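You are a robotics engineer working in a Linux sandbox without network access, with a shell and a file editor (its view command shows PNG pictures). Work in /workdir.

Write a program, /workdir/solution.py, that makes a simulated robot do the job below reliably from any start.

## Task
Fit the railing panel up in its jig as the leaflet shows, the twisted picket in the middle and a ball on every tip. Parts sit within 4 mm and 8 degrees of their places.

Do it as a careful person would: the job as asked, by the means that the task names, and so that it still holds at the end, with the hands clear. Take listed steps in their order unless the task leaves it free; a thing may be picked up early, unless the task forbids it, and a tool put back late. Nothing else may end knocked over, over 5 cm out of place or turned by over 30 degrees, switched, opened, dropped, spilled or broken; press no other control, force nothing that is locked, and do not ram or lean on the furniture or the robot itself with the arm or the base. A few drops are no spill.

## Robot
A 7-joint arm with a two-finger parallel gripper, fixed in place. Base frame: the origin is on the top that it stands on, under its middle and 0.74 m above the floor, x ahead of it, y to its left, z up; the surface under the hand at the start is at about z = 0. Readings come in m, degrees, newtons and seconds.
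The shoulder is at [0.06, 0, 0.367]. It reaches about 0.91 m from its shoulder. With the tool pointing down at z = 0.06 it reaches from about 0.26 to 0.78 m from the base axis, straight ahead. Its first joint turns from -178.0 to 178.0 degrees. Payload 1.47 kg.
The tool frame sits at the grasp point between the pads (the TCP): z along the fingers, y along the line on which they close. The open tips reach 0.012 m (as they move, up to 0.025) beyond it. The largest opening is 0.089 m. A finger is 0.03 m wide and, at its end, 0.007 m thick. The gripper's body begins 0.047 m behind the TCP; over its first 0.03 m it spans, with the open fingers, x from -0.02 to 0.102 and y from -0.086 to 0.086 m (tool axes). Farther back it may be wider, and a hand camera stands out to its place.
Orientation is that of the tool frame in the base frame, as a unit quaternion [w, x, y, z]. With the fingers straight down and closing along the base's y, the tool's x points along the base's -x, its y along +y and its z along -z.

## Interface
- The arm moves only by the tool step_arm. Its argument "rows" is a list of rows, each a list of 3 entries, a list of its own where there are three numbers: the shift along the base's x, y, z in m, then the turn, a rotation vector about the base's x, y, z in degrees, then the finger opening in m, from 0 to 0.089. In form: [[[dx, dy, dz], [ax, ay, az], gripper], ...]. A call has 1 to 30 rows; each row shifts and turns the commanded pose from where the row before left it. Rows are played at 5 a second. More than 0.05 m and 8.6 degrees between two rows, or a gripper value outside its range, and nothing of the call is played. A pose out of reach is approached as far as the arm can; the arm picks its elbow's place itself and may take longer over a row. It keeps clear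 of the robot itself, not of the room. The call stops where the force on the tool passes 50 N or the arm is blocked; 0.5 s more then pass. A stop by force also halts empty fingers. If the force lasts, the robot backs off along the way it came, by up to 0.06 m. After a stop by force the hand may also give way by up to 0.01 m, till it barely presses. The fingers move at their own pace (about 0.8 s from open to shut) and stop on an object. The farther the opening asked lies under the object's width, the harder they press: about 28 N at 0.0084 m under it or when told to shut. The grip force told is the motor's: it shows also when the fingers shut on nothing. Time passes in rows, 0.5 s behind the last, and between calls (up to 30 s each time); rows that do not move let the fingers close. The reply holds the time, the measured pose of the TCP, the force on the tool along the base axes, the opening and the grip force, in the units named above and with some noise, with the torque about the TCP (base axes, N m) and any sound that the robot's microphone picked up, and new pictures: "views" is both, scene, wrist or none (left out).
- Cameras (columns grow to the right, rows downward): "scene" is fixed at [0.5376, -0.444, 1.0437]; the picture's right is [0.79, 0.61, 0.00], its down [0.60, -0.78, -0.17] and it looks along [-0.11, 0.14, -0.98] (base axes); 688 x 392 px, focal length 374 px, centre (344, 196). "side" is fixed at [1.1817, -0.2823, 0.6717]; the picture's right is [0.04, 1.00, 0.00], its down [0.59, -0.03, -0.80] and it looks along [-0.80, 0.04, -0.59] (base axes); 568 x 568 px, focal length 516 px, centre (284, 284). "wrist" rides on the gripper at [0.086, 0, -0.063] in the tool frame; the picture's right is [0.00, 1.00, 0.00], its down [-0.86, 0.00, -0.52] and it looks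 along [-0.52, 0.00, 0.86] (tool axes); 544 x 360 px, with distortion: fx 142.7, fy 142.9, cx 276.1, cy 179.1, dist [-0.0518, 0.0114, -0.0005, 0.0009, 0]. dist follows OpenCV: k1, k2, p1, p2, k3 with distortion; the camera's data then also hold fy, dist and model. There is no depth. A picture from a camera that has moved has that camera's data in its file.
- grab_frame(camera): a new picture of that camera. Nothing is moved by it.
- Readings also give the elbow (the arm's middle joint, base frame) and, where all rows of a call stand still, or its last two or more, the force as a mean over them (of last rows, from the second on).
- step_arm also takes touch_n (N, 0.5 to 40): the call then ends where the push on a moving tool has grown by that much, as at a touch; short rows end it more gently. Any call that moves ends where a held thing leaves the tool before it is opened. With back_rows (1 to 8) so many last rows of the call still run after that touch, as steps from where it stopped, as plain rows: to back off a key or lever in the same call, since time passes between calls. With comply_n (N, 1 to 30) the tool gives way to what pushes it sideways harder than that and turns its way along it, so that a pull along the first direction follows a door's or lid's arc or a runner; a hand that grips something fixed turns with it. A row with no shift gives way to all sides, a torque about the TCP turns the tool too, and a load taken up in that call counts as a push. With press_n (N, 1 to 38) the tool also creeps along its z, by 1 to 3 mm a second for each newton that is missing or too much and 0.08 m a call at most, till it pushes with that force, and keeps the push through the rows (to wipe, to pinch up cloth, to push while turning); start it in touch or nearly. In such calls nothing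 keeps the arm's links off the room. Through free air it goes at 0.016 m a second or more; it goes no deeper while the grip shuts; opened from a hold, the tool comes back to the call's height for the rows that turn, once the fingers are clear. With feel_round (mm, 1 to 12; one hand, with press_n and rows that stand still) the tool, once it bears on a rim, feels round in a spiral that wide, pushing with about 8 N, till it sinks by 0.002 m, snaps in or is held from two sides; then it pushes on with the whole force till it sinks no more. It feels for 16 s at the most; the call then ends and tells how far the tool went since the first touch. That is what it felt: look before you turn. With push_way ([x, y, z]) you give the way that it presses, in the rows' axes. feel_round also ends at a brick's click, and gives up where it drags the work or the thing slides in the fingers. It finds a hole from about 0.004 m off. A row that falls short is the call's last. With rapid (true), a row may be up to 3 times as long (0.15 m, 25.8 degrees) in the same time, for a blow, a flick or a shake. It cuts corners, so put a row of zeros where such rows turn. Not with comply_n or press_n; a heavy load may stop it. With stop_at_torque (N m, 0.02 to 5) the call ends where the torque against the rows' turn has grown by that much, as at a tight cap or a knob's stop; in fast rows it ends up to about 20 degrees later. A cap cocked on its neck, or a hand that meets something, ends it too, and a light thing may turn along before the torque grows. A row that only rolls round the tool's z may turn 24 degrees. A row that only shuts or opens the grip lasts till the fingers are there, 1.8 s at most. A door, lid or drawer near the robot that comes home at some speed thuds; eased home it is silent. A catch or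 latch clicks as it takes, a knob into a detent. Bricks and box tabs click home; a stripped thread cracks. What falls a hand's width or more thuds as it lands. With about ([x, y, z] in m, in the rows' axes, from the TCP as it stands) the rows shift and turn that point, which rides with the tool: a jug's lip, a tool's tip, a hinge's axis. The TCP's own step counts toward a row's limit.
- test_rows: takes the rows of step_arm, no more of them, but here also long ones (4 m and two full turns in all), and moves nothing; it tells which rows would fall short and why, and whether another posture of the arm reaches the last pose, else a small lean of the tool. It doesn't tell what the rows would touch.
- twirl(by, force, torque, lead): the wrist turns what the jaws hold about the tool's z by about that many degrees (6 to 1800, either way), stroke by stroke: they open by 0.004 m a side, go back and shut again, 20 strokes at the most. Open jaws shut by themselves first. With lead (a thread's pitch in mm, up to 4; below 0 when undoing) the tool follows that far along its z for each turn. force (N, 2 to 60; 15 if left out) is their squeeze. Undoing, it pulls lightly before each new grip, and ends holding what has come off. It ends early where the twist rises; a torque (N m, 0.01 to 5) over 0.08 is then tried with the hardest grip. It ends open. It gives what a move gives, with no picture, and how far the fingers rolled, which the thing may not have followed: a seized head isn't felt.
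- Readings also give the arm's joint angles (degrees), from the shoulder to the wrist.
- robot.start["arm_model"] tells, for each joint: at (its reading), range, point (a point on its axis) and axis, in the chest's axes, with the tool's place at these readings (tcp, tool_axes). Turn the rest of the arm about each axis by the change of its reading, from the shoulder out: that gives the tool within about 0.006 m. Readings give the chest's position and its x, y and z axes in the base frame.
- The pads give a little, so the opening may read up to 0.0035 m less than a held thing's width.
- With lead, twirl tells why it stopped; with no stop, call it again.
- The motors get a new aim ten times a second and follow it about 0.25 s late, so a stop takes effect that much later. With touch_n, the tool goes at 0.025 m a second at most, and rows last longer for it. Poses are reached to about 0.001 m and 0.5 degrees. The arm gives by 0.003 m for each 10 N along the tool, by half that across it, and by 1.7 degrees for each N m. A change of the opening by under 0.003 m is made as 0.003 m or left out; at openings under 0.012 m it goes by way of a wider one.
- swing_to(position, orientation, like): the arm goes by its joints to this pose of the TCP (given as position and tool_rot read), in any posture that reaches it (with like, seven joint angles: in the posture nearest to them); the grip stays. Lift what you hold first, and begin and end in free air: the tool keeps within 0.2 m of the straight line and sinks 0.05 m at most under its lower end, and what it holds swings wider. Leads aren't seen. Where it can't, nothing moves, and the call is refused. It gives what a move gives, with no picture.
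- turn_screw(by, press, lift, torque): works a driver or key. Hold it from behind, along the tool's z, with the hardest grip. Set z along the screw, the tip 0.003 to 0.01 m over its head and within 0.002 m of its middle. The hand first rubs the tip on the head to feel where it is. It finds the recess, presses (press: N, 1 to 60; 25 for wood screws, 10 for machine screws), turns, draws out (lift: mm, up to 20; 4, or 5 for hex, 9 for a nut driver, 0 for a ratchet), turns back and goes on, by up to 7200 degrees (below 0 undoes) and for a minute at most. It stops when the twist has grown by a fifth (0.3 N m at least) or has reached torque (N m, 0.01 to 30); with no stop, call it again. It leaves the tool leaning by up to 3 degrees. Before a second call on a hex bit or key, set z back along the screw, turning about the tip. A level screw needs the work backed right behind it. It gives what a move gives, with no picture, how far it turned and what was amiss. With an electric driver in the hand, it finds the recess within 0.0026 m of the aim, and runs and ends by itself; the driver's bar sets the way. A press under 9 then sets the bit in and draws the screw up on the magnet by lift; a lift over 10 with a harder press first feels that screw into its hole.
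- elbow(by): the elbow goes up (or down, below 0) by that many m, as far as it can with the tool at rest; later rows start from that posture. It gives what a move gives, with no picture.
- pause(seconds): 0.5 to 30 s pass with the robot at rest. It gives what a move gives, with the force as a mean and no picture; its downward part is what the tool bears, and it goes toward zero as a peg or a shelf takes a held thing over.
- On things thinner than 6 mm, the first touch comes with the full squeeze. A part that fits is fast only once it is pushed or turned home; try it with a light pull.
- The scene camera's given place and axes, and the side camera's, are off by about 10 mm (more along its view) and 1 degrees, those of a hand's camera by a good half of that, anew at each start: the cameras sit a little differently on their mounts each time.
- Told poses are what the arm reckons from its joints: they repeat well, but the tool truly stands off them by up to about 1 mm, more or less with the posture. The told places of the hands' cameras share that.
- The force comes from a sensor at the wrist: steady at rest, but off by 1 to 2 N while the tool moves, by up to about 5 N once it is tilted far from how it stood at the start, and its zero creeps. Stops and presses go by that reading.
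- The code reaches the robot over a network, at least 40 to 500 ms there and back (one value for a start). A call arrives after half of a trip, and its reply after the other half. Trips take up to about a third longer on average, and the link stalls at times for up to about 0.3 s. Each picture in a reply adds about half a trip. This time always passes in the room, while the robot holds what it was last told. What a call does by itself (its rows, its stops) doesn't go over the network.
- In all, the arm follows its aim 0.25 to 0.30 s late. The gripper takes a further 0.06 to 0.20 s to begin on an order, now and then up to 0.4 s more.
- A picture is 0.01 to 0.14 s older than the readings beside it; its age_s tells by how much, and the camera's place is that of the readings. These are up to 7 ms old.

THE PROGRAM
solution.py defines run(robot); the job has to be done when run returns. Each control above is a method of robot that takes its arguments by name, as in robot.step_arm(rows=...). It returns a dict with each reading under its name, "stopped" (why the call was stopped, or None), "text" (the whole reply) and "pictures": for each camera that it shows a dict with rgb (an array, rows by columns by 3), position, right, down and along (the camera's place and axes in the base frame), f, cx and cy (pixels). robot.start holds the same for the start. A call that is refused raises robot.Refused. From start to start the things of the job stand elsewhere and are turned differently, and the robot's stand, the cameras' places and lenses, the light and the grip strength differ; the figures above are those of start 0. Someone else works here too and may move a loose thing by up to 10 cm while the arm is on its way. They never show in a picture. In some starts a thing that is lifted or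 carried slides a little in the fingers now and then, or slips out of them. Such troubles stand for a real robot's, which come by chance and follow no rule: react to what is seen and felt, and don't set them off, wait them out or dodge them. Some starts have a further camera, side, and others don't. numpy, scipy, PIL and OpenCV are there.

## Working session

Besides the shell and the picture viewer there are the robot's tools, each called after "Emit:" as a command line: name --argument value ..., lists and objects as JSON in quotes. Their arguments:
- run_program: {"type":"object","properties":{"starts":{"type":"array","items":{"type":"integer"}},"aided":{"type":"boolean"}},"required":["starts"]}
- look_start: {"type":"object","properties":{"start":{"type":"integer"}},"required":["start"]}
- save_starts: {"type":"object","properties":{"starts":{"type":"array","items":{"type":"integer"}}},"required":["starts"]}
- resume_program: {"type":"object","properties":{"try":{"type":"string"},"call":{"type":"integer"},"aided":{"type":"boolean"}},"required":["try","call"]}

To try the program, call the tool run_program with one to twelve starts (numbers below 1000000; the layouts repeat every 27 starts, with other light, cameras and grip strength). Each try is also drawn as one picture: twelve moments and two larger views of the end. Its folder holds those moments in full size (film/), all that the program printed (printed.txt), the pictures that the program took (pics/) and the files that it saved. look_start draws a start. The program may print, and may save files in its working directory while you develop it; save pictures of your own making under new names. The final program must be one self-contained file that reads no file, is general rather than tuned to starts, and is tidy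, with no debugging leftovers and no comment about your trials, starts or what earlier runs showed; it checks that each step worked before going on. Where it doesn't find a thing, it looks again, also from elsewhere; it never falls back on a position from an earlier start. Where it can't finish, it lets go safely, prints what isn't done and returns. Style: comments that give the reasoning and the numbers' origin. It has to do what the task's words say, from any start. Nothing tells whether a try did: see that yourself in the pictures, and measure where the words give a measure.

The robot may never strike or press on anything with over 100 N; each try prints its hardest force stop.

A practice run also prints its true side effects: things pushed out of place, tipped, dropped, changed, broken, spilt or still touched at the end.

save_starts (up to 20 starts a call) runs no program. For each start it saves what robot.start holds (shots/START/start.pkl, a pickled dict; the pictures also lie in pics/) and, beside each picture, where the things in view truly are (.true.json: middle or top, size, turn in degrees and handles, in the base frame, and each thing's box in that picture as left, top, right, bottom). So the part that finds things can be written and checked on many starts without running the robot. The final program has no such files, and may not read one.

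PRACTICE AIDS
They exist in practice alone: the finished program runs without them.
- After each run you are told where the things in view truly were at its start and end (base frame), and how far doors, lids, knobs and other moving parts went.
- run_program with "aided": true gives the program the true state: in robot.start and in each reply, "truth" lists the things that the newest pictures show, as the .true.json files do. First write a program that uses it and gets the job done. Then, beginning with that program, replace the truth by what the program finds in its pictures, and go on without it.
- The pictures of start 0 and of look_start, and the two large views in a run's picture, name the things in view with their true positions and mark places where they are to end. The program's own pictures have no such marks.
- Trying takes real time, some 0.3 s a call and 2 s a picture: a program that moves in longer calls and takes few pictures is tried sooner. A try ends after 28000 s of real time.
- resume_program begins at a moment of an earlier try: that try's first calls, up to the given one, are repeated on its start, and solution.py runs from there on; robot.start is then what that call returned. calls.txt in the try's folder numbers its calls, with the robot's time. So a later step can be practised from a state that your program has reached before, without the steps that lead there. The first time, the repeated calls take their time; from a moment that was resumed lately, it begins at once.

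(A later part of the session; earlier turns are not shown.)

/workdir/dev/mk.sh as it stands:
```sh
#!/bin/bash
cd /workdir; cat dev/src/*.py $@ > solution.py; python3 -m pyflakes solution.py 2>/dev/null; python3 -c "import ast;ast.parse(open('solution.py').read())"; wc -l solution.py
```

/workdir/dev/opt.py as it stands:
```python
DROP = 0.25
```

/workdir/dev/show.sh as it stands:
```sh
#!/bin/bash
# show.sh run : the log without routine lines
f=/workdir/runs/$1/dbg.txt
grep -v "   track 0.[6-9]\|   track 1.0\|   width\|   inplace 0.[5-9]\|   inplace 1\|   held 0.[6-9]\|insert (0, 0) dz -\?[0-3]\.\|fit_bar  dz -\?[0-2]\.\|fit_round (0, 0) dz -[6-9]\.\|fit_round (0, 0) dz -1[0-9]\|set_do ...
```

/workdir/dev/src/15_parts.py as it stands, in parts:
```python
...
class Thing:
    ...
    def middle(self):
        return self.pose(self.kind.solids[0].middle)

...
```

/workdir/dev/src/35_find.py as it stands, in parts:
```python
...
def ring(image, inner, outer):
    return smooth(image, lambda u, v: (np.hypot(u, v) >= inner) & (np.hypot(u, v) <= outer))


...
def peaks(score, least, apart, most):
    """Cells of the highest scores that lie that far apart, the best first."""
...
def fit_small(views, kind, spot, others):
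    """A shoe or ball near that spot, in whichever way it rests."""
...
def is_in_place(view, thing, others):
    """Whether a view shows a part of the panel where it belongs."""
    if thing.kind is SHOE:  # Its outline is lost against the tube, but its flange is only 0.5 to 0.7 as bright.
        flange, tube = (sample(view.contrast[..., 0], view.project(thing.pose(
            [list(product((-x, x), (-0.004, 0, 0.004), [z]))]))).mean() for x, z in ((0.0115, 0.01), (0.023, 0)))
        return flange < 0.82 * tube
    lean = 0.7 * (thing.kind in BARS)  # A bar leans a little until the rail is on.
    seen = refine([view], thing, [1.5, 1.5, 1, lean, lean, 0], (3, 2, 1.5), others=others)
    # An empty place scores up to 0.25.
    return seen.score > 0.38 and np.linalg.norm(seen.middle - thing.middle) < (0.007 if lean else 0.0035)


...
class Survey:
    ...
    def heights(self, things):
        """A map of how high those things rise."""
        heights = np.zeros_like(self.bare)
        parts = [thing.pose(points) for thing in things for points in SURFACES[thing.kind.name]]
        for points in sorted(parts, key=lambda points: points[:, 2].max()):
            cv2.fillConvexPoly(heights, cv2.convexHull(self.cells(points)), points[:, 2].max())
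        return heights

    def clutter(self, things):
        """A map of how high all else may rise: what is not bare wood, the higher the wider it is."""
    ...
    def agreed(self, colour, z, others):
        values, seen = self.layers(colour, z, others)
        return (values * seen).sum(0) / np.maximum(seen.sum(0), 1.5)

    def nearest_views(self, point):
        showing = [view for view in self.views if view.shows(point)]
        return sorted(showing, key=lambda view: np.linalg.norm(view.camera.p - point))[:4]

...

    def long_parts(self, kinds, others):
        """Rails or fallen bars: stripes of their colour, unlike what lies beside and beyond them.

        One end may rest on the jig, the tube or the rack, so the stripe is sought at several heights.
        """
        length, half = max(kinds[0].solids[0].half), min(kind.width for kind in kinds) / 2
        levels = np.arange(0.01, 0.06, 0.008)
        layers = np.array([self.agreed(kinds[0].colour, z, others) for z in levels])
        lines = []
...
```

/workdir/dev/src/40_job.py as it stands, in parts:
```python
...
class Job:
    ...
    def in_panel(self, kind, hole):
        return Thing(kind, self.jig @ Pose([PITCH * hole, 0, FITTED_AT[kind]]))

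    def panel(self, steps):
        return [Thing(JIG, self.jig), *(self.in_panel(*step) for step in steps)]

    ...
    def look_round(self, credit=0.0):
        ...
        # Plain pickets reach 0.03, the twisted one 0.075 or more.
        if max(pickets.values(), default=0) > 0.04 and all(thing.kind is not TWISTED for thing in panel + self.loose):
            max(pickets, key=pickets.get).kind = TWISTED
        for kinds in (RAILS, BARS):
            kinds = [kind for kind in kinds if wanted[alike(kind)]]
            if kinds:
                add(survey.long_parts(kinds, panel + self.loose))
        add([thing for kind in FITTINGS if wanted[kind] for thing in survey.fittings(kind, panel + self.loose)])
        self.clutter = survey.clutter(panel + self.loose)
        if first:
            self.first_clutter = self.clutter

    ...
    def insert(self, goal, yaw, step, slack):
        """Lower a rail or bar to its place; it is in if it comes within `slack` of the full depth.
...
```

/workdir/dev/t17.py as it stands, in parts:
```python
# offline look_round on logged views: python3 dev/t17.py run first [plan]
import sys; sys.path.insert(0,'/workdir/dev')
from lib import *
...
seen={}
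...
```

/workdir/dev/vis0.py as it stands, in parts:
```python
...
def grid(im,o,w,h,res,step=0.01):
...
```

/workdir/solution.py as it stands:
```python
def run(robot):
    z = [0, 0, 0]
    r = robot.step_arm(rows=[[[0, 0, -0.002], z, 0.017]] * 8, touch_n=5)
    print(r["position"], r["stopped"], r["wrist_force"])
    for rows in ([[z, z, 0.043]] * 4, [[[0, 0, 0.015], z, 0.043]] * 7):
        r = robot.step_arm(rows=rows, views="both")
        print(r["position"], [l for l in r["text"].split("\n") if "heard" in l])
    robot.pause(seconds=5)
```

```bash
cd /workdir/dev; export OMP_NUM_THREADS=1; python3 - <<'E'
import sys
sys.path.insert(0,'/workdir/dev'); from ed import *
sub(F,'''    # An empty place scores up to 0.25.
    return seen.score > 0.38 and np.linalg.norm(seen.middle - thing.middle) < (0.007 if lean else 0.0035)
''','''    # An empty place scores up to 0.25. The tube scores 0.65 or more, but up to 0.35 if it lies askew on the jig.
    return (seen.score > (0.5 if thing.kind is TUBE else 0.38)
            and np.linalg.norm(seen.middle - thing.middle) < (0.007 if lean else 0.0035))
''')
sub(F,'''    def long_parts(self, kinds, others):''','''    def on_rail(self, kind, rail, others):
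        """Balls that have come to rest on top of the flat rail in the panel."""
        others = [other for other in others if other.kind in FITTINGS]
        layer = self.agreed(kind.colour, FLAT_TOP + kind.solids[0].middle[2], others)
        score = ring(layer, 0, 0.35 * kind.width) * (self.heights([rail]) > 0)
        spots = [self.grid[cell] + FLAT_TOP * EZ for cell in peaks(score, 0.4, 0.028, 2)]
        return [fit_small(self.nearest_views(spot), kind, spot, others) for spot in spots]

    def long_parts(self, kinds, others):''')
sub(J,'''        self.clutter = survey.clutter(panel + self.loose)
''','''        for kind in (LARGE, SMALL):
            if wanted[kind] and (FLAT, 0) in self.fitted:
                add(survey.on_rail(kind, self.in_panel(FLAT, 0), panel + self.loose))
        self.clutter = survey.clutter(panel + self.loose)
''')
E
cat t17.py; python3 t17.py 031_start51 106 "small ball"
```

```text
# offline look_round on logged views: python3 dev/t17.py run first [plan]
import sys; sys.path.insert(0,'/workdir/dev')
from lib import *
run,first=sys.argv[1],int(sys.argv[2]); L,mk,eye,jig=loadjob(run)
class Rb:
    start=pickle.load(open('/workdir/shots/0/start.pkl','rb'))
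def d(t): return '%s%s%s %.2f' % (t.kind.name[:5], np.round(t.middle * 1000).astype(int), '' if t.upright else '(z%.2f h%.0f)' % (t.pose.R[2, 2],heading(t.axis)), t.score)
J=Job(Rb); J.eye=eye; J.jig=jig; J.fitted={(BYNAME[n],h) for n,h in L[first]['fitted']}
F0=J.fitted; J.fitted=set(); J.look_from=lambda *a:[mk(l) for l in L[6:14]]; J.first_clutter=np.zeros((400,510))
if first>6: J.look_round(); J.first_clutter=J.clutter
J.fitted=F0; J.loose=[Thing(BYNAME[n],Pose(p,R)) for n,p,R in L[first].get('loose',[])]; old=list(J.loose)
J.look_from=lambda *a:[mk(l) for l in L[first:first+8]]; J.arm.rise=lambda *a:None
_sel=select
def select(found,wanted,k):
    print('  cand:','; '.join(d(t) for t in sorted(found,key=lambda t:-t.score)[:7])); return _sel(found,wanted,k)
t0=time.time(); import lib; lib.select=select; J.look_round(); print('%.0fs'%(time.time()-t0),'new:','; '.join(d(t) for t in J.loose if t not in old))
seen={}
for l in L[first:first+8]: seen.update({(t['name'],tuple(t['centre'])):t for t in l['truth']})
for t in seen.values():
    if any(k in t['name'] for k in KINDS) and min([np.linalg.norm(x.pose([0,0,{SHOE:.0115,LARGE:.026,SMALL:.0205}.get(x.kind,0)])-t['centre']) for x in J.loose+J.panel(J.fitted)])>.005: print('UNSEEN',t['name'],t['centre'],t['yaw'],t['tilt'])
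ps=lambda p:'%s y%.0f l%.0f'%(np.round(p.p*1000).astype(int),(heading(p.R[:,1])-90)%360,np.degrees(np.arcsin(p.R[2,0]))) if p else None
if len(sys.argv)>3:
    for t in J.loose:
        if sys.argv[3] in t.kind.name:
            t0=time.time(); c,p=J.choose_grip(t); print(d(t),'%.0f'%c,ps(p),'%.1fs'%(time.time()-t0)); room=J.room(without=t)
            if t.kind not in FITTINGS and not t.on_end:
                for w in room.ways_to_rake(t): print('  way',w,[('%.0f'%c,ps(p)) for c,p in J.rank(t,rakes(t,w),room,w)[:2]])Traceback (most recent call last):
  File "/workdir/dev/t17.py", line 10, in <module>
    if first>6: J.look_round(); J.first_clutter=J.clutter
                ~~~~~~~~~~~~^^
  File "/workdir/dev/src/40_job.py", line 110, in look_round
    self.arm.rise(0.28)  # over all that stands on the table
    ~~~~~~~~~~~~~^^^^^^
  File "/workdir/dev/src/20_arm.py", line 117, in rise
    self.travel(self.drawn_in(self.aim.at(max(z, self.aim.p[2])), self.angles), **options)
    ~~~~~~~~~~~^^^^^^^^^^^^^^^^^^^^^^^^^^^^^^^^^^^^^^^^^^^^^^^^^^^^^^^^^^^^^^^^^^^^^^^^^^^
  File "/workdir/dev/src/20_arm.py", line 111, in travel
    stopped = self.go(*goals, **options)
  File "/workdir/dev/src/20_arm.py", line 102, in go
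    self.read(self.robot.step_arm(rows=batch, views="none" if rows else views, **options))
              ^^^^^^^^^^^^^^^^^^^
AttributeError: type object 'Rb' has no attribute 'step_arm'
```

```bash
cd /workdir/dev; export OMP_NUM_THREADS=1; sed -i 's/^F0=J.fitted; /J.arm.rise=lambda *a:None; F0=J.fitted; /' t17.py; python3 t17.py 031_start51 106 "small ball"
```

```text
  cand: small[181 712  31] 1.08
  cand: small[164 194  14](z0.00 h-177) 0.50; small[388 181  14](z0.00 h59) 0.33; small[241 306  40] 0.18
  cand: small[254 475 208] 0.85
3s new: small[254 475 208] 0.85
small[181 712  31] 1.08 8 [181 714  31] y256 l8 0.2s
small[254 475 208] 0.85 0 [254 475 208] y242 l0 0.2s
```

```bash
cd /workdir; echo "DROP = 0.0" > dev/opt.py; dev/mk.sh dev/opt.py dev/debug.py
```

```text
1938 solution.py
```

Emit:
run_program --starts '[55,58,59,60,61,62,65,66]' --aided true

```text
start 55: the program ran to its end; ended at 859 s after 451 calls; force stops 0; side effects: none; picture: runs/037_start55/film.png
truly, at the start (base frame, m): punched tube rail middle [0.413, -0.355, 0.01], turned -6.0 degrees; punched flat rail middle [0.429, -0.447, 0.016], turned 2.0 degrees; end post middle [0.17, -0.374, 0.098], turned 0.0 degrees; end post middle [0.17, -0.324, 0.098], turned 0.0 degrees; plain picket middle [0.17, -0.274, 0.094], turned 0.0 degrees; twisted picket middle [0.17, -0.224, 0.094], turned 0.0 degrees; plain picket middle [0.17, -0.174, 0.094], turned 0.0 degrees; cast picket shoe middle [0.607, -0.374, 0.012], turned -21.0 degrees; cast picket shoe middle [0.725, -0.396, 0.012], turned -39.0 degrees; large ball finial middle [0.666, -0.296, 0.026], turned 1.0 degrees; small ball finial middle [0.572, -0.169, 0.02], turned 23.0 degrees; small ball finial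 middle [0.779, -0.263, 0.02], turned 13.0 degrees; small ball finial middle [0.736, -0.178, 0.02], turned 20.0 degrees; large ball finial middle [0.718, -0.292, 0.026], turned 1.0 degrees
truly, at the end (base frame, m): punched tube rail middle [0.43, -0.264, 0.018], turned 0.0 degrees; punched flat rail middle [0.43, -0.264, 0.172], turned 0.0 degrees; end post middle [0.3, -0.264, 0.098], turned 3.0 degrees; end post middle [0.56, -0.264, 0.098], turned 3.0 degrees; plain picket middle [0.495, -0.264, 0.098], turned 2.0 degrees; twisted picket middle [0.43, -0.264, 0.098], turned 2.0 degrees; plain picket middle [0.365, -0.264, 0.098], turned 2.0 degrees; cast picket shoe middle [0.365, -0.264, 0.04], turned -89.0 degrees; cast picket shoe middle [0.495, -0.264, 0.04], turned -89.0 degrees; large ball finial middle [0.3, -0.264, 0.202], turned -88.0 degrees; small ball finial middle [0.365, -0.264, 0.196], turned -88.0 degrees; small ball finial middle [0.43, -0.264, 0.196], turned -88.0 degrees; small ball finial middle [0.495, -0.264, 0.196], turned -88.0 degrees; large ball finial middle [0.56, -0.264, 0.202], turned -88.0 degrees; leaflet middle [0.49, 0.003, 0.133], turned -6.0 degrees
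The panel is fitted up.

start 58: the program ran to its end; ended at 877 s after 464 calls; force stops 0; side effects: none; picture: runs/037_start58/film.png
truly, at the start (base frame, m): punched tube rail middle [0.452, -0.367, 0.01], turned 3.0 degrees; punched flat rail middle [0.465, -0.454, 0.016], turned -4.0 degrees; end post middle [0.17, -0.374, 0.098], turned 0.0 degrees; end post middle [0.17, -0.324, 0.098], turned 0.0 degrees; plain picket middle [0.17, -0.274, 0.094], turned 0.0 degrees; twisted picket middle [0.17, -0.224, 0.094], turned 0.0 degrees; plain picket middle [0.17, -0.174, 0.094], turned 0.0 degrees; cast picket shoe middle [0.678, -0.385, 0.012], turned 32.0 degrees; cast picket shoe middle [0.657, -0.447, 0.012], turned 0.0 degrees; large ball finial middle [0.649, -0.294, 0.026], turned 7.0 degrees; small ball finial middle [0.706, -0.317, 0.02], turned -27.0 degrees; small ball finial middle [0.773, -0.239, 0.02], turned -12.0 degrees; small ball finial middle [0.672, -0.19, 0.02], turned -24.0 degrees; large ball finial middle [0.772, -0.179, 0.026], turned 1.0 degrees; leaflet middle [0.437, 0.001, 0.133], turned -19.0 degrees
truly, at the end (base frame, m): punched tube rail middle [0.43, -0.264, 0.018], turned 0.0 degrees; punched flat rail middle [0.43, -0.264, 0.172], turned 0.0 degrees; end post middle [0.3, -0.264, 0.098], turned 3.0 degrees; end post middle [0.56, -0.264, 0.098], turned 3.0 degrees; plain picket middle [0.495, -0.264, 0.098], turned 2.0 degrees; twisted picket middle [0.43, -0.264, 0.098], turned 2.0 degrees; plain picket middle [0.365, -0.264, 0.098], turned 3.0 degrees; cast picket shoe middle [0.495, -0.264, 0.04], turned -90.0 degrees; cast picket shoe middle [0.365, -0.264, 0.04], turned -87.0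 degrees; large ball finial middle [0.3, -0.264, 0.202], turned 2.0 degrees; small ball finial middle [0.43, -0.264, 0.196], turned 2.0 degrees; small ball finial middle [0.495, -0.264, 0.196], turned -89.0 degrees; small ball finial middle [0.365, -0.264, 0.196], turned -88.0 degrees; large ball finial middle [0.56, -0.264, 0.202], turned -87.0 degrees; leaflet middle [0.437, 0.001, 0.133], turned -19.0 degrees
The panel is fitted up.

start 59: the program ran to its end; ended at 807 s after 398 calls; force stops 0; side effects: none; picture: runs/037_start59/film.png
truly, at the start (base frame, m): punched tube rail middle [0.41, -0.357, 0.01], turned -1.0 degrees; punched flat rail middle [0.39, -0.48, 0.004], turned 2.0 degrees; end post middle [0.17, -0.374, 0.098], turned 0.0 degrees; end post middle [0.17, -0.324, 0.098], turned 0.0 degrees; plain picket middle [0.17, -0.274, 0.094], turned 0.0 degrees; twisted picket middle [0.17, -0.224, 0.094], turned 0.0 degrees; plain picket middle [0.17, -0.174, 0.094], turned 0.0 degrees; cast picket shoe middle [0.662, -0.37, 0.012], turned -13.0 degrees; cast picket shoe middle [0.786, -0.294, 0.012], turned -26.0 degrees; large ball finial middle [0.606, -0.371, 0.026], turned -1.0 degrees; small ball finial middle [0.668, -0.116, 0.02], turned -1.0 degrees; small ball finial middle [0.677, -0.301, 0.02], turned -2.0 degrees; small ball finial middle [0.625, -0.062, 0.02], turned -5.0 degrees; large ball finial middle [0.655, -0.423, 0.026], turned 1.0 degrees; leaflet middle [0.435, 0.088, 0.133], turned 7.0 degrees
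truly, at the end (base frame, m): punched tube rail middle [0.43, -0.264, 0.018], turned 0.0 degrees; punched flat rail middle [0.43, -0.264, 0.172], turned 0.0 degrees; end post middle [0.3, -0.264, 0.098], turned 3.0 degrees; end post middle [0.56, -0.264, 0.098], turned 3.0 degrees; plain picket middle [0.495, -0.264, 0.098], turned 3.0 degrees; twisted picket middle [0.43, -0.264, 0.098], turned 3.0 degrees; plain picket middle [0.365, -0.264, 0.098], turned 3.0 degrees; cast picket shoe middle [0.365, -0.264, 0.04], turned -177.0 degrees; cast picket shoe middle [0.495, -0.264, 0.04], turned -90.0 degrees; large ball finial middle [0.3, -0.265, 0.202], turned -89.0 degrees; small ball finial middle [0.431, -0.264, 0.196], turned -88.0 degrees; small ball finial middle [0.496, -0.264, 0.196], turned 2.0 degrees; small ball finial middle [0.365, -0.264, 0.196], turned -87.0 degrees; large ball finial middle [0.56, -0.264, 0.202], turned -87.0 degrees; leaflet middle [0.435, 0.088, 0.133], turned 7.0 degrees
The panel is fitted up.

start 60: the program ran to its end; ended at 873 s after 478 calls; force stops 0; side effects: none; picture: runs/037_start60/film.png
truly, at the start (base frame, m): punched tube rail middle [0.406, -0.363, 0.01], turned -9.0 degrees; punched flat rail middle [0.305, -0.431, 0.015], turned 0.0 degrees; end post middle [0.17, -0.374, 0.098], turned 0.0 degrees; end post middle [0.17, -0.324, 0.098], turned 0.0 degrees; plain picket middle [0.17, -0.274, 0.094], turned 0.0 degrees; twisted picket middle [0.17, -0.224, 0.094], turned 0.0 degrees; plain picket middle [0.17, -0.174, 0.094], turned 0.0 degrees; cast picket shoe middle [0.682, -0.427, 0.012], turned -31.0 degrees; cast picket shoe middle [0.736, -0.406, 0.012], turned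 -16.0 degrees; large ball finial middle [0.664, -0.323, 0.026], turned -5.0 degrees; small ball finial middle [0.602, -0.187, 0.02], turned -2.0 degrees; small ball finial middle [0.767, -0.244, 0.02], turned -2.0 degrees; small ball finial middle [0.582, -0.118, 0.02], turned 33.0 degrees; large ball finial middle [0.725, -0.319, 0.026], turned -3.0 degrees; leaflet middle [0.561, 0.069, 0.133], turned 7.0 degrees
truly, at the end (base frame, m): punched tube rail middle [0.43, -0.264, 0.018], turned 0.0 degrees; punched flat rail middle [0.43, -0.264, 0.172], turned 0.0 degrees; end post middle [0.3, -0.264, 0.098], turned 2.0 degrees; end post middle [0.56, -0.264, 0.098], turned 2.0 degrees; plain picket middle [0.495, -0.264, 0.098], turned 3.0 degrees; twisted picket middle [0.43, -0.264, 0.098], turned 2.0 degrees; plain picket middle [0.365, -0.264, 0.098], turned 1.0 degrees; cast picket shoe middle [0.364, -0.264, 0.04], turned -88.0 degrees; cast picket shoe middle [0.494, -0.264, 0.04], turned -89.0 degrees; large ball finial middle [0.3, -0.264, 0.202], turned -88.0 degrees; small ball finial middle [0.43, -0.264, 0.196], turned -87.0 degrees; small ball finial middle [0.495, -0.264, 0.196], turned -87.0 degrees; small ball finial middle [0.365, -0.264, 0.196], turned -89.0 degrees; large ball finial middle [0.56, -0.265, 0.202], turned -88.0 degrees; leaflet middle [0.561, 0.069, 0.133], turned 7.0 degrees
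The panel is fitted up.

start 61: the program ran to its end; ended at 810 s after 450 calls; force stops 0; side effects: none; picture: runs/037_start61/film.png
truly, at the start (base frame, m): punched tube rail middle [0.385, -0.352, 0.01], turned -9.0 degrees; punched flat rail middle [0.512, -0.455, 0.016], turned 0.0 degrees; end post middle [0.17, -0.374, 0.098], turned 0.0 degrees; end post middle [0.17, -0.324, 0.098], turned 0.0 degrees; plain picket middle [0.17, -0.274, 0.094], turned 0.0 degrees; twisted picket middle [0.17, -0.224, 0.094], turned 0.0 degrees; plain picket middle [0.17, -0.174, 0.094], turned 0.0 degrees; cast picket shoe middle [0.578, -0.387, 0.012], turned -5.0 degrees; cast picket shoe middle [0.646, -0.235, 0.012], turned 17.0 degrees; large ball finial middle [0.664, -0.288, 0.026], turned 2.0 degrees; small ball finial middle [0.601, -0.336, 0.02], turned -10.0 degrees; small ball finial middle [0.761, -0.152, 0.02], turned 16.0 degrees; small ball finial middle [0.66, -0.182, 0.02], turned 37.0 degrees; large ball finial middle [0.762, -0.296, 0.026], turned -35.0 degrees
truly, at the end (base frame, m): punched tube rail middle [0.43, -0.264, 0.018], turned 0.0 degrees; punched flat rail middle [0.43, -0.264, 0.172], turned 0.0 degrees; end post middle [0.3, -0.264, 0.098], turned 3.0 degrees; end post middle [0.56, -0.264, 0.098], turned 2.0 degrees; plain picket middle [0.495, -0.264, 0.098], turned 2.0 degrees; twisted picket middle [0.43, -0.264, 0.098], turned 2.0 degrees; plain picket middle [0.365, -0.264, 0.098], turned 3.0 degrees; cast picket shoe middle [0.365, -0.264, 0.04], turned -87.0 degrees; cast picket shoe middle [0.495, -0.264, 0.04], turned -87.0 degrees; large ball finial middle [0.56, -0.264, 0.202], turned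 -87.0 degrees; small ball finial middle [0.365, -0.264, 0.196], turned -88.0 degrees; small ball finial middle [0.495, -0.264, 0.196], turned -88.0 degrees; small ball finial middle [0.43, -0.264, 0.196], turned -88.0 degrees; large ball finial middle [0.3, -0.264, 0.202], turned -88.0 degrees; leaflet middle [0.442, 0.011, 0.133], turned -9.0 degrees
The panel is fitted up.

start 62: the program ran to its end; ended at 883 s after 403 calls; force stops 0; side effects: none; picture: runs/037_start62/film.png
truly, at the start (base frame, m): punched tube rail middle [0.437, -0.367, 0.01], turned -3.0 degrees; punched flat rail middle [0.434, -0.43, 0.016], turned -2.0 degrees; end post middle [0.17, -0.374, 0.098], turned 0.0 degrees; end post middle [0.17, -0.324, 0.098], turned 0.0 degrees; plain picket middle [0.17, -0.274, 0.094], turned 0.0 degrees; twisted picket middle [0.17, -0.224, 0.094], turned 0.0 degrees; plain picket middle [0.17, -0.174, 0.094], turned 0.0 degrees; cast picket shoe middle [0.672, -0.363, 0.012], turned -1.0 degrees; cast picket shoe middle [0.64, -0.452, 0.012], turned 30.0 degrees; large ball finial middle [0.665, -0.306, 0.026], turned -21.0 degrees; small ball finial middle [0.602, -0.172, 0.02], turned -9.0 degrees; small ball finial middle [0.646, -0.223, 0.02], turned 33.0 degrees; small ball finial middle [0.713, -0.209, 0.02], turned -6.0 degrees; large ball finial middle [0.736, -0.293, 0.026], turned 27.0 degrees
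truly, at the end (base frame, m): punched tube rail middle [0.43, -0.264, 0.018], turned 0.0 degrees; punched flat rail middle [0.43, -0.264, 0.172], turned 0.0 degrees; end post middle [0.3, -0.264, 0.098], turned 3.0 degrees; end post middle [0.56, -0.264, 0.098], turned 3.0 degrees; plain picket middle [0.495, -0.264, 0.098], turned 2.0 degrees; twisted picket middle [0.43, -0.264, 0.098], turned 2.0 degrees; plain picket middle [0.365, -0.264, 0.098], turned 3.0 degrees; cast picket shoe middle [0.495, -0.264, 0.04], turned -87.0 degrees; cast picket shoe middle [0.365, -0.264, 0.04], turned 1.0 degrees; large ball finial middle [0.3, -0.264, 0.202], turned -88.0 degrees; small ball finial middle [0.365, -0.264, 0.196], turned -87.0 degrees; small ball finial middle [0.43, -0.264, 0.196], turned 2.0 degrees; small ball finial middle [0.495, -0.264, 0.196], turned -88.0 degrees; large ball finial middle [0.56, -0.264, 0.202], turned -89.0 degrees; leaflet middle [0.566, 0.022, 0.133], turned 18.0 degrees
The panel is fitted up.

start 65: the program ran to its end; ended at 1226 s after 689 calls; force stops 0; side effects: none; picture: runs/037_start65/film.png
truly, at the start (base frame, m): punched tube rail middle [0.402, -0.363, 0.01], turned 0.0 degrees; punched flat rail middle [0.387, -0.45, 0.013], turned -17.0 degrees; end post middle [0.17, -0.374, 0.098], turned 0.0 degrees; end post middle [0.17, -0.324, 0.098], turned 0.0 degrees; plain picket middle [0.17, -0.274, 0.094], turned 0.0 degrees; twisted picket middle [0.17, -0.224, 0.094], turned 0.0 degrees; plain picket middle [0.17, -0.174, 0.094], turned 0.0 degrees; cast picket shoe middle [0.674, -0.386, 0.012], turned -26.0 degrees; cast picket shoe middle [0.791, -0.336, 0.012], turned -2.0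 degrees; large ball finial middle [0.593, -0.413, 0.026], turned -26.0 degrees; small ball finial middle [0.582, -0.119, 0.02], turned 30.0 degrees; small ball finial middle [0.647, -0.259, 0.02], turned -9.0 degrees; small ball finial middle [0.747, -0.172, 0.02], turned 29.0 degrees; large ball finial middle [0.726, -0.304, 0.026], turned 3.0 degrees
truly, at the end (base frame, m): punched tube rail middle [0.43, -0.264, 0.018], turned 0.0 degrees; punched flat rail middle [0.43, -0.264, 0.172], turned 0.0 degrees; end post middle [0.3, -0.264, 0.098], turned 3.0 degrees; end post middle [0.56, -0.264, 0.098], turned 3.0 degrees; plain picket middle [0.495, -0.264, 0.098], turned 3.0 degrees; twisted picket middle [0.43, -0.264, 0.098], turned 3.0 degrees; plain picket middle [0.365, -0.264, 0.098], turned 3.0 degrees; cast picket shoe middle [0.364, -0.264, 0.04], turned 93.0 degrees; cast picket shoe middle [0.495, -0.264, 0.04], turned -89.0 degrees; large ball finial middle [0.3, -0.265, 0.202], turned -88.0 degrees; small ball finial middle [0.43, -0.264, 0.196], turned -88.0 degrees; small ball finial middle [0.365, -0.265, 0.196], turned -88.0 degrees; small ball finial middle [0.495, -0.264, 0.196], turned -89.0 degrees; large ball finial middle [0.56, -0.264, 0.202], turned -87.0 degrees
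The panel is fitted up.

start 66: the program ran to its end; ended at 797 s after 424 calls; force stops 0; side effects: none; picture: runs/037_start66/film.png
truly, at the start (base frame, m): punched tube rail middle [0.393, -0.342, 0.01], turned 0.0 degrees; punched flat rail middle [0.432, -0.428, 0.016], turned 4.0 degrees; end post middle [0.17, -0.374, 0.098], turned 0.0 degrees; end post middle [0.17, -0.324, 0.098], turned 0.0 degrees; plain picket middle [0.17, -0.274, 0.094], turned 0.0 degrees; twisted picket middle [0.17, -0.224, 0.094], turned 0.0 degrees; plain picket middle [0.17, -0.174, 0.094], turned 0.0 degrees; cast picket shoe middle [0.671, -0.39, 0.012], turned 9.0 degrees; cast picket shoe middle [0.662, -0.33, 0.012], turned 3.0 degrees; large ball finial middle [0.602, -0.35, 0.026], turned 3.0 degrees; small ball finial middle [0.647, -0.189, 0.02], turned 26.0 degrees; small ball finial middle [0.655, -0.255, 0.02], turned 7.0 degrees; small ball finial middle [0.707, -0.177, 0.02], turned -24.0 degrees; large ball finial middle [0.752, -0.29, 0.026], turned 19.0 degrees
truly, at the end (base frame, m): punched tube rail middle [0.43, -0.264, 0.018], turned 0.0 degrees; punched flat rail middle [0.43, -0.264, 0.172], turned 0.0 degrees; end post middle [0.3, -0.264, 0.098], turned 3.0 degrees; end post middle [0.56, -0.264, 0.098], turned 2.0 degrees; plain picket middle [0.495, -0.264, 0.098], turned 3.0 degrees; twisted picket middle [0.43, -0.264, 0.098], turned 2.0 degrees; plain picket middle [0.365, -0.264, 0.098], turned 3.0 degrees; cast picket shoe middle [0.365, -0.264, 0.04], turned -89.0 degrees; cast picket shoe middle [0.495, -0.264, 0.04], turned -87.0 degrees; large ball finial middle [0.3, -0.265, 0.202], turned -87.0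 degrees; small ball finial middle [0.43, -0.264, 0.196], turned -88.0 degrees; small ball finial middle [0.365, -0.264, 0.196], turned -87.0 degrees; small ball finial middle [0.495, -0.264, 0.196], turned -88.0 degrees; large ball finial middle [0.56, -0.264, 0.202], turned -88.0 degrees; leaflet middle [0.437, 0.056, 0.133], turned 4.0 degrees
The panel is fitted up.
```

```bash
cd /workdir; ls runs/037_start55; for r in runs/037_*; do echo == $r; dev/show.sh $(basename $r) 130 | grep -v "LAID\|^.c[0-9]* v5. jig\|fit_round (0, 0) dz -[4-6][0-9]\|track 0.[45]" | uniq | head -24; done
```

```text
cal.pkl
calls.txt
dbg.txt
film
film.png
joints.txt
log.pkl
pics
printed.txt
solution.py
== runs/037_start55
[c61 v20] track 0.04 d [ 0.4 -0.4 -0. ] err[-52.8 -3.9 2.5] tilt 0
Trying again: the large ball is not where it was
[c81 v28] ROUND 9s kept 12 of 12; missing 0; large[ 711 -207 35] 0.98
[c176 v48] held 0.52 d [-0.6 -0.3 -0.5] [-0. 0.2 0.1] err[ 1. -0.4 2. ] tilt 0
[c255 v63] TEXT step_arm heard: thud
[c283 v68] TEXT step_arm heard: thud
[c314 v77] track 0.28 d [-1.9 -0.3 0.1] err[-1.5 -0.3 0.7] tilt 0
[c345 v82] track 0.36 d [ 1.6 -0. -0. ] err[-0.1 0.3 1.8] tilt 0
The panel is fitted up.
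[c451 v104] END t=859 cpu=55
== runs/037_start58
[c45 v17] held 0.52 d [ 0.5 -0.1 -0.6] [0. 0.1 0.1] err[-0.3 0.1 1. ] tilt 0
[c212 v50] TEXT step_arm heard: thud
[c235 v55] TEXT step_arm heard: thud
[c268 v63] track 0.04 d [-0.4 0.7 0. ] err[10. 85. 8.5] tilt 79
Trying again: the large ball is not where it was
[c288 v71] ROUND 9s kept 4 of 4; missing 0; large[ 657 -342 18](z0.17 h77) 0.91
[c311 v75] track 1.17 d [ 0.3 1.2 -0. ] err[-1.4 1.1 -1. ] tilt 79
[c312 v76] track 1.17 d [ 0.1 -0.2 -0. ] err[-1.3 0.9 -1. ] tilt 79
[c336 v81] held 0.58 d [ 1.1 -0. 0. ] [ 0. 0.8 -0. ] err[ 0.6 1.1 -0.7] tilt 0
[c397 v92] FETCH t=760 small[ 704 -317 28] 1.08 cost 16 [ 704 -318 28] y81 l8
The panel is fitted up.
[c464 v107] END t=877 cpu=54
== runs/037_start59
[c228 v55] held 1.00 d [-0.1 0.2 -0.1] [ 0. -0.5 -0. ] err[ 0.3 0.9 -0.2] tilt 0
[c265 v64] track 0.37 d [-0.3 1.1 0.1] err[-0.9 2. -0.1] tilt 0
[c356 v81] FETCH t=734 small[ 677 -300 29] 1.00 cost 18 [ 676 -301 29] y51 l8
The panel is fitted up.
[c398 v91] END t=807 cpu=42
== runs/037_start60
[c38 v15] track 0.16 holes 0.23 roll 0 d [-0.7 -1.6 0. ] err[-36.1 -15.6 0. ] tilt 0
Trying again: the tube rail is not where it was
[c57 v23] ROUND 6s kept 13 of 13; missing 0; tube [ 440 -349 10] 0.70
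[c161 v45] insert (0, 0) dz 21.7 [ 364 -264 188] y360 l35
[c167 v45] insert (1, 0) dz 21.8 [ 366 -264 188] y0 l34
[c172 v45] insert (-1, 0) dz 21.9 [ 360 -263 188] y360 l34
[c176 v45] insert (0, 1) dz 21.9 [ 364 -260 188] y360 l35
[c181 v45] insert (0, -1) dz 21.7 [ 364 -266 188] y360 l35
[c185 v45] insert (2, 0) dz 21.7 [ 368 -263 188] y360 l35
[c190 v45] insert (-2, 0) dz 21.8 [ 358 -263 188] y360 l35
[c247 v56] insert (0, 0) dz 21.0 [ 494 -264 187] y360 l8
[c253 v56] insert (1, 0) dz 1.0 [ 497 -264 167] y360 l8
[c272 v61] held 1.00 d [-0.3 0.4 -0.7] [-0. -1.6 0. ] err[0.6 1. 0.3] tilt 0
[c278 v61] TEXT step_arm heard: thud
[c302 v66] TEXT step_arm heard: thud
The panel is fitted up.
[c478 v102] END t=873 cpu=47
== runs/037_start61
[c187 v45] FETCH t=350 twist[ 169 -223 95] 0.78 cost 82 [ 170 -223 161] y0 l42
[c259 v59] TEXT step_arm heard: thud
[c282 v64] TEXT step_arm heard: thud
The panel is fitted up.
[c450 v100] END t=810 cpu=47
== runs/037_start62
[c177 v43] FETCH t=409 shoe[ 673 -362 12] 1.00 cost 10 [ 672 -362 27] y137 l8
[c197 v47] TEXT step_arm heard: thud
[c223 v52] fit_round (0, 0) dz -2.9 [ 366 -264 211] y33 l9
[c228 v52] TEXT step_arm heard: thud
[c260 v61] track 0.38 d [-0.2 0.4 0.1] err[-0. 0.6 1.4] tilt 0
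[c334 v73] FETCH t=746 small[ 645 -222 30] 1.00 cost 14 [ 645 -224 30] y101 l8
The panel is fitted up.
[c403 v88] END t=882 cpu=40
== runs/037_start65
[c175 v43] insert (0, 0) dz 19.0 [ 430 -264 184] y0 l22
[c181 v43] insert (1, 0) dz 18.9 [ 432 -264 184] y0 l22
[c187 v43] insert (-1, 0) dz 21.2 [ 427 -265 186] y0 l22
[c191 v43] insert (0, 1) dz 21.4 [ 430 -261 186] y0 l22
[c195 v43] insert (0, -1) dz 21.0 [ 429 -267 186] y0 l22
[c201 v43] insert (2, 0) dz 21.1 [ 434 -263 186] y0 l21
[c207 v43] insert (-2, 0) dz 20.8 [ 426 -264 186] y0 l22
[c216 v44] insert (0, 0) dz 20.5 [ 430 -264 186] y360 l22
[c221 v44] insert (1, 0) dz 20.1 [ 432 -264 185] y360 l21
[c225 v44] insert (-1, 0) dz 19.5 [ 427 -264 185] y0 l22
[c231 v44] insert (0, 1) dz 19.0 [ 429 -261 184] y0 l22
[c237 v44] insert (0, -1) dz 18.7 [ 429 -266 184] y360 l22
[c243 v44] insert (2, 0) dz 18.2 [ 435 -264 183] y0 l22
[c247 v44] insert (-2, 0) dz 18.0 [ 425 -265 183] y360 l22
[c257 v45] insert (0, 0) dz 18.3 [ 429 -263 184] y360 l20
[c262 v45] insert (1, 0) dz 17.6 [ 432 -264 183] y360 l20
[c268 v45] insert (-1, 0) dz 17.3 [ 426 -265 182] y360 l20
[c272 v45] insert (0, 1) dz 16.8 [ 429 -262 182] y360 l20
[c276 v45] insert (0, -1) dz 16.2 [ 428 -266 181] y360 l20
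[c279 v45] insert (2, 0) dz 15.2 [ 434 -264 180] y360 l20
[c283 v45] insert (-2, 0) dz 14.1 [ 424 -264 179] y360 l20
[c287 v46] held 0.56 d [ 5.5 -0.2 1.7] [0.3 5.5 0. ] err[ 7.9 -1.9 -0.7] tilt 19
[c289 v46] fit_bar dz -3.0 [ 442 -264 182] y360 l14
[c293 v46] insert (0, 0) dz 16.4 [ 428 -265 182] y0 l14
== runs/037_start66
[c164 v39] FETCH t=323 twist[ 170 -223 96] 0.77 cost 82 [ 170 -224 162] y0 l42
[c184 v43] insert (0, 0) dz 21.5 [ 431 -264 188] y0 l44
[c189 v43] insert (1, 0) dz 7.3 [ 434 -265 174] y0 l44
[c229 v53] held 1.00 d [-0.1 0.1 -0.6] [ 0. -1. -0.] err[ 0.8 -0. 0.6] tilt 0
[c235 v53] TEXT step_arm heard: thud
The panel is fitted up.
[c424 v94] END t=797 cpu=42
```

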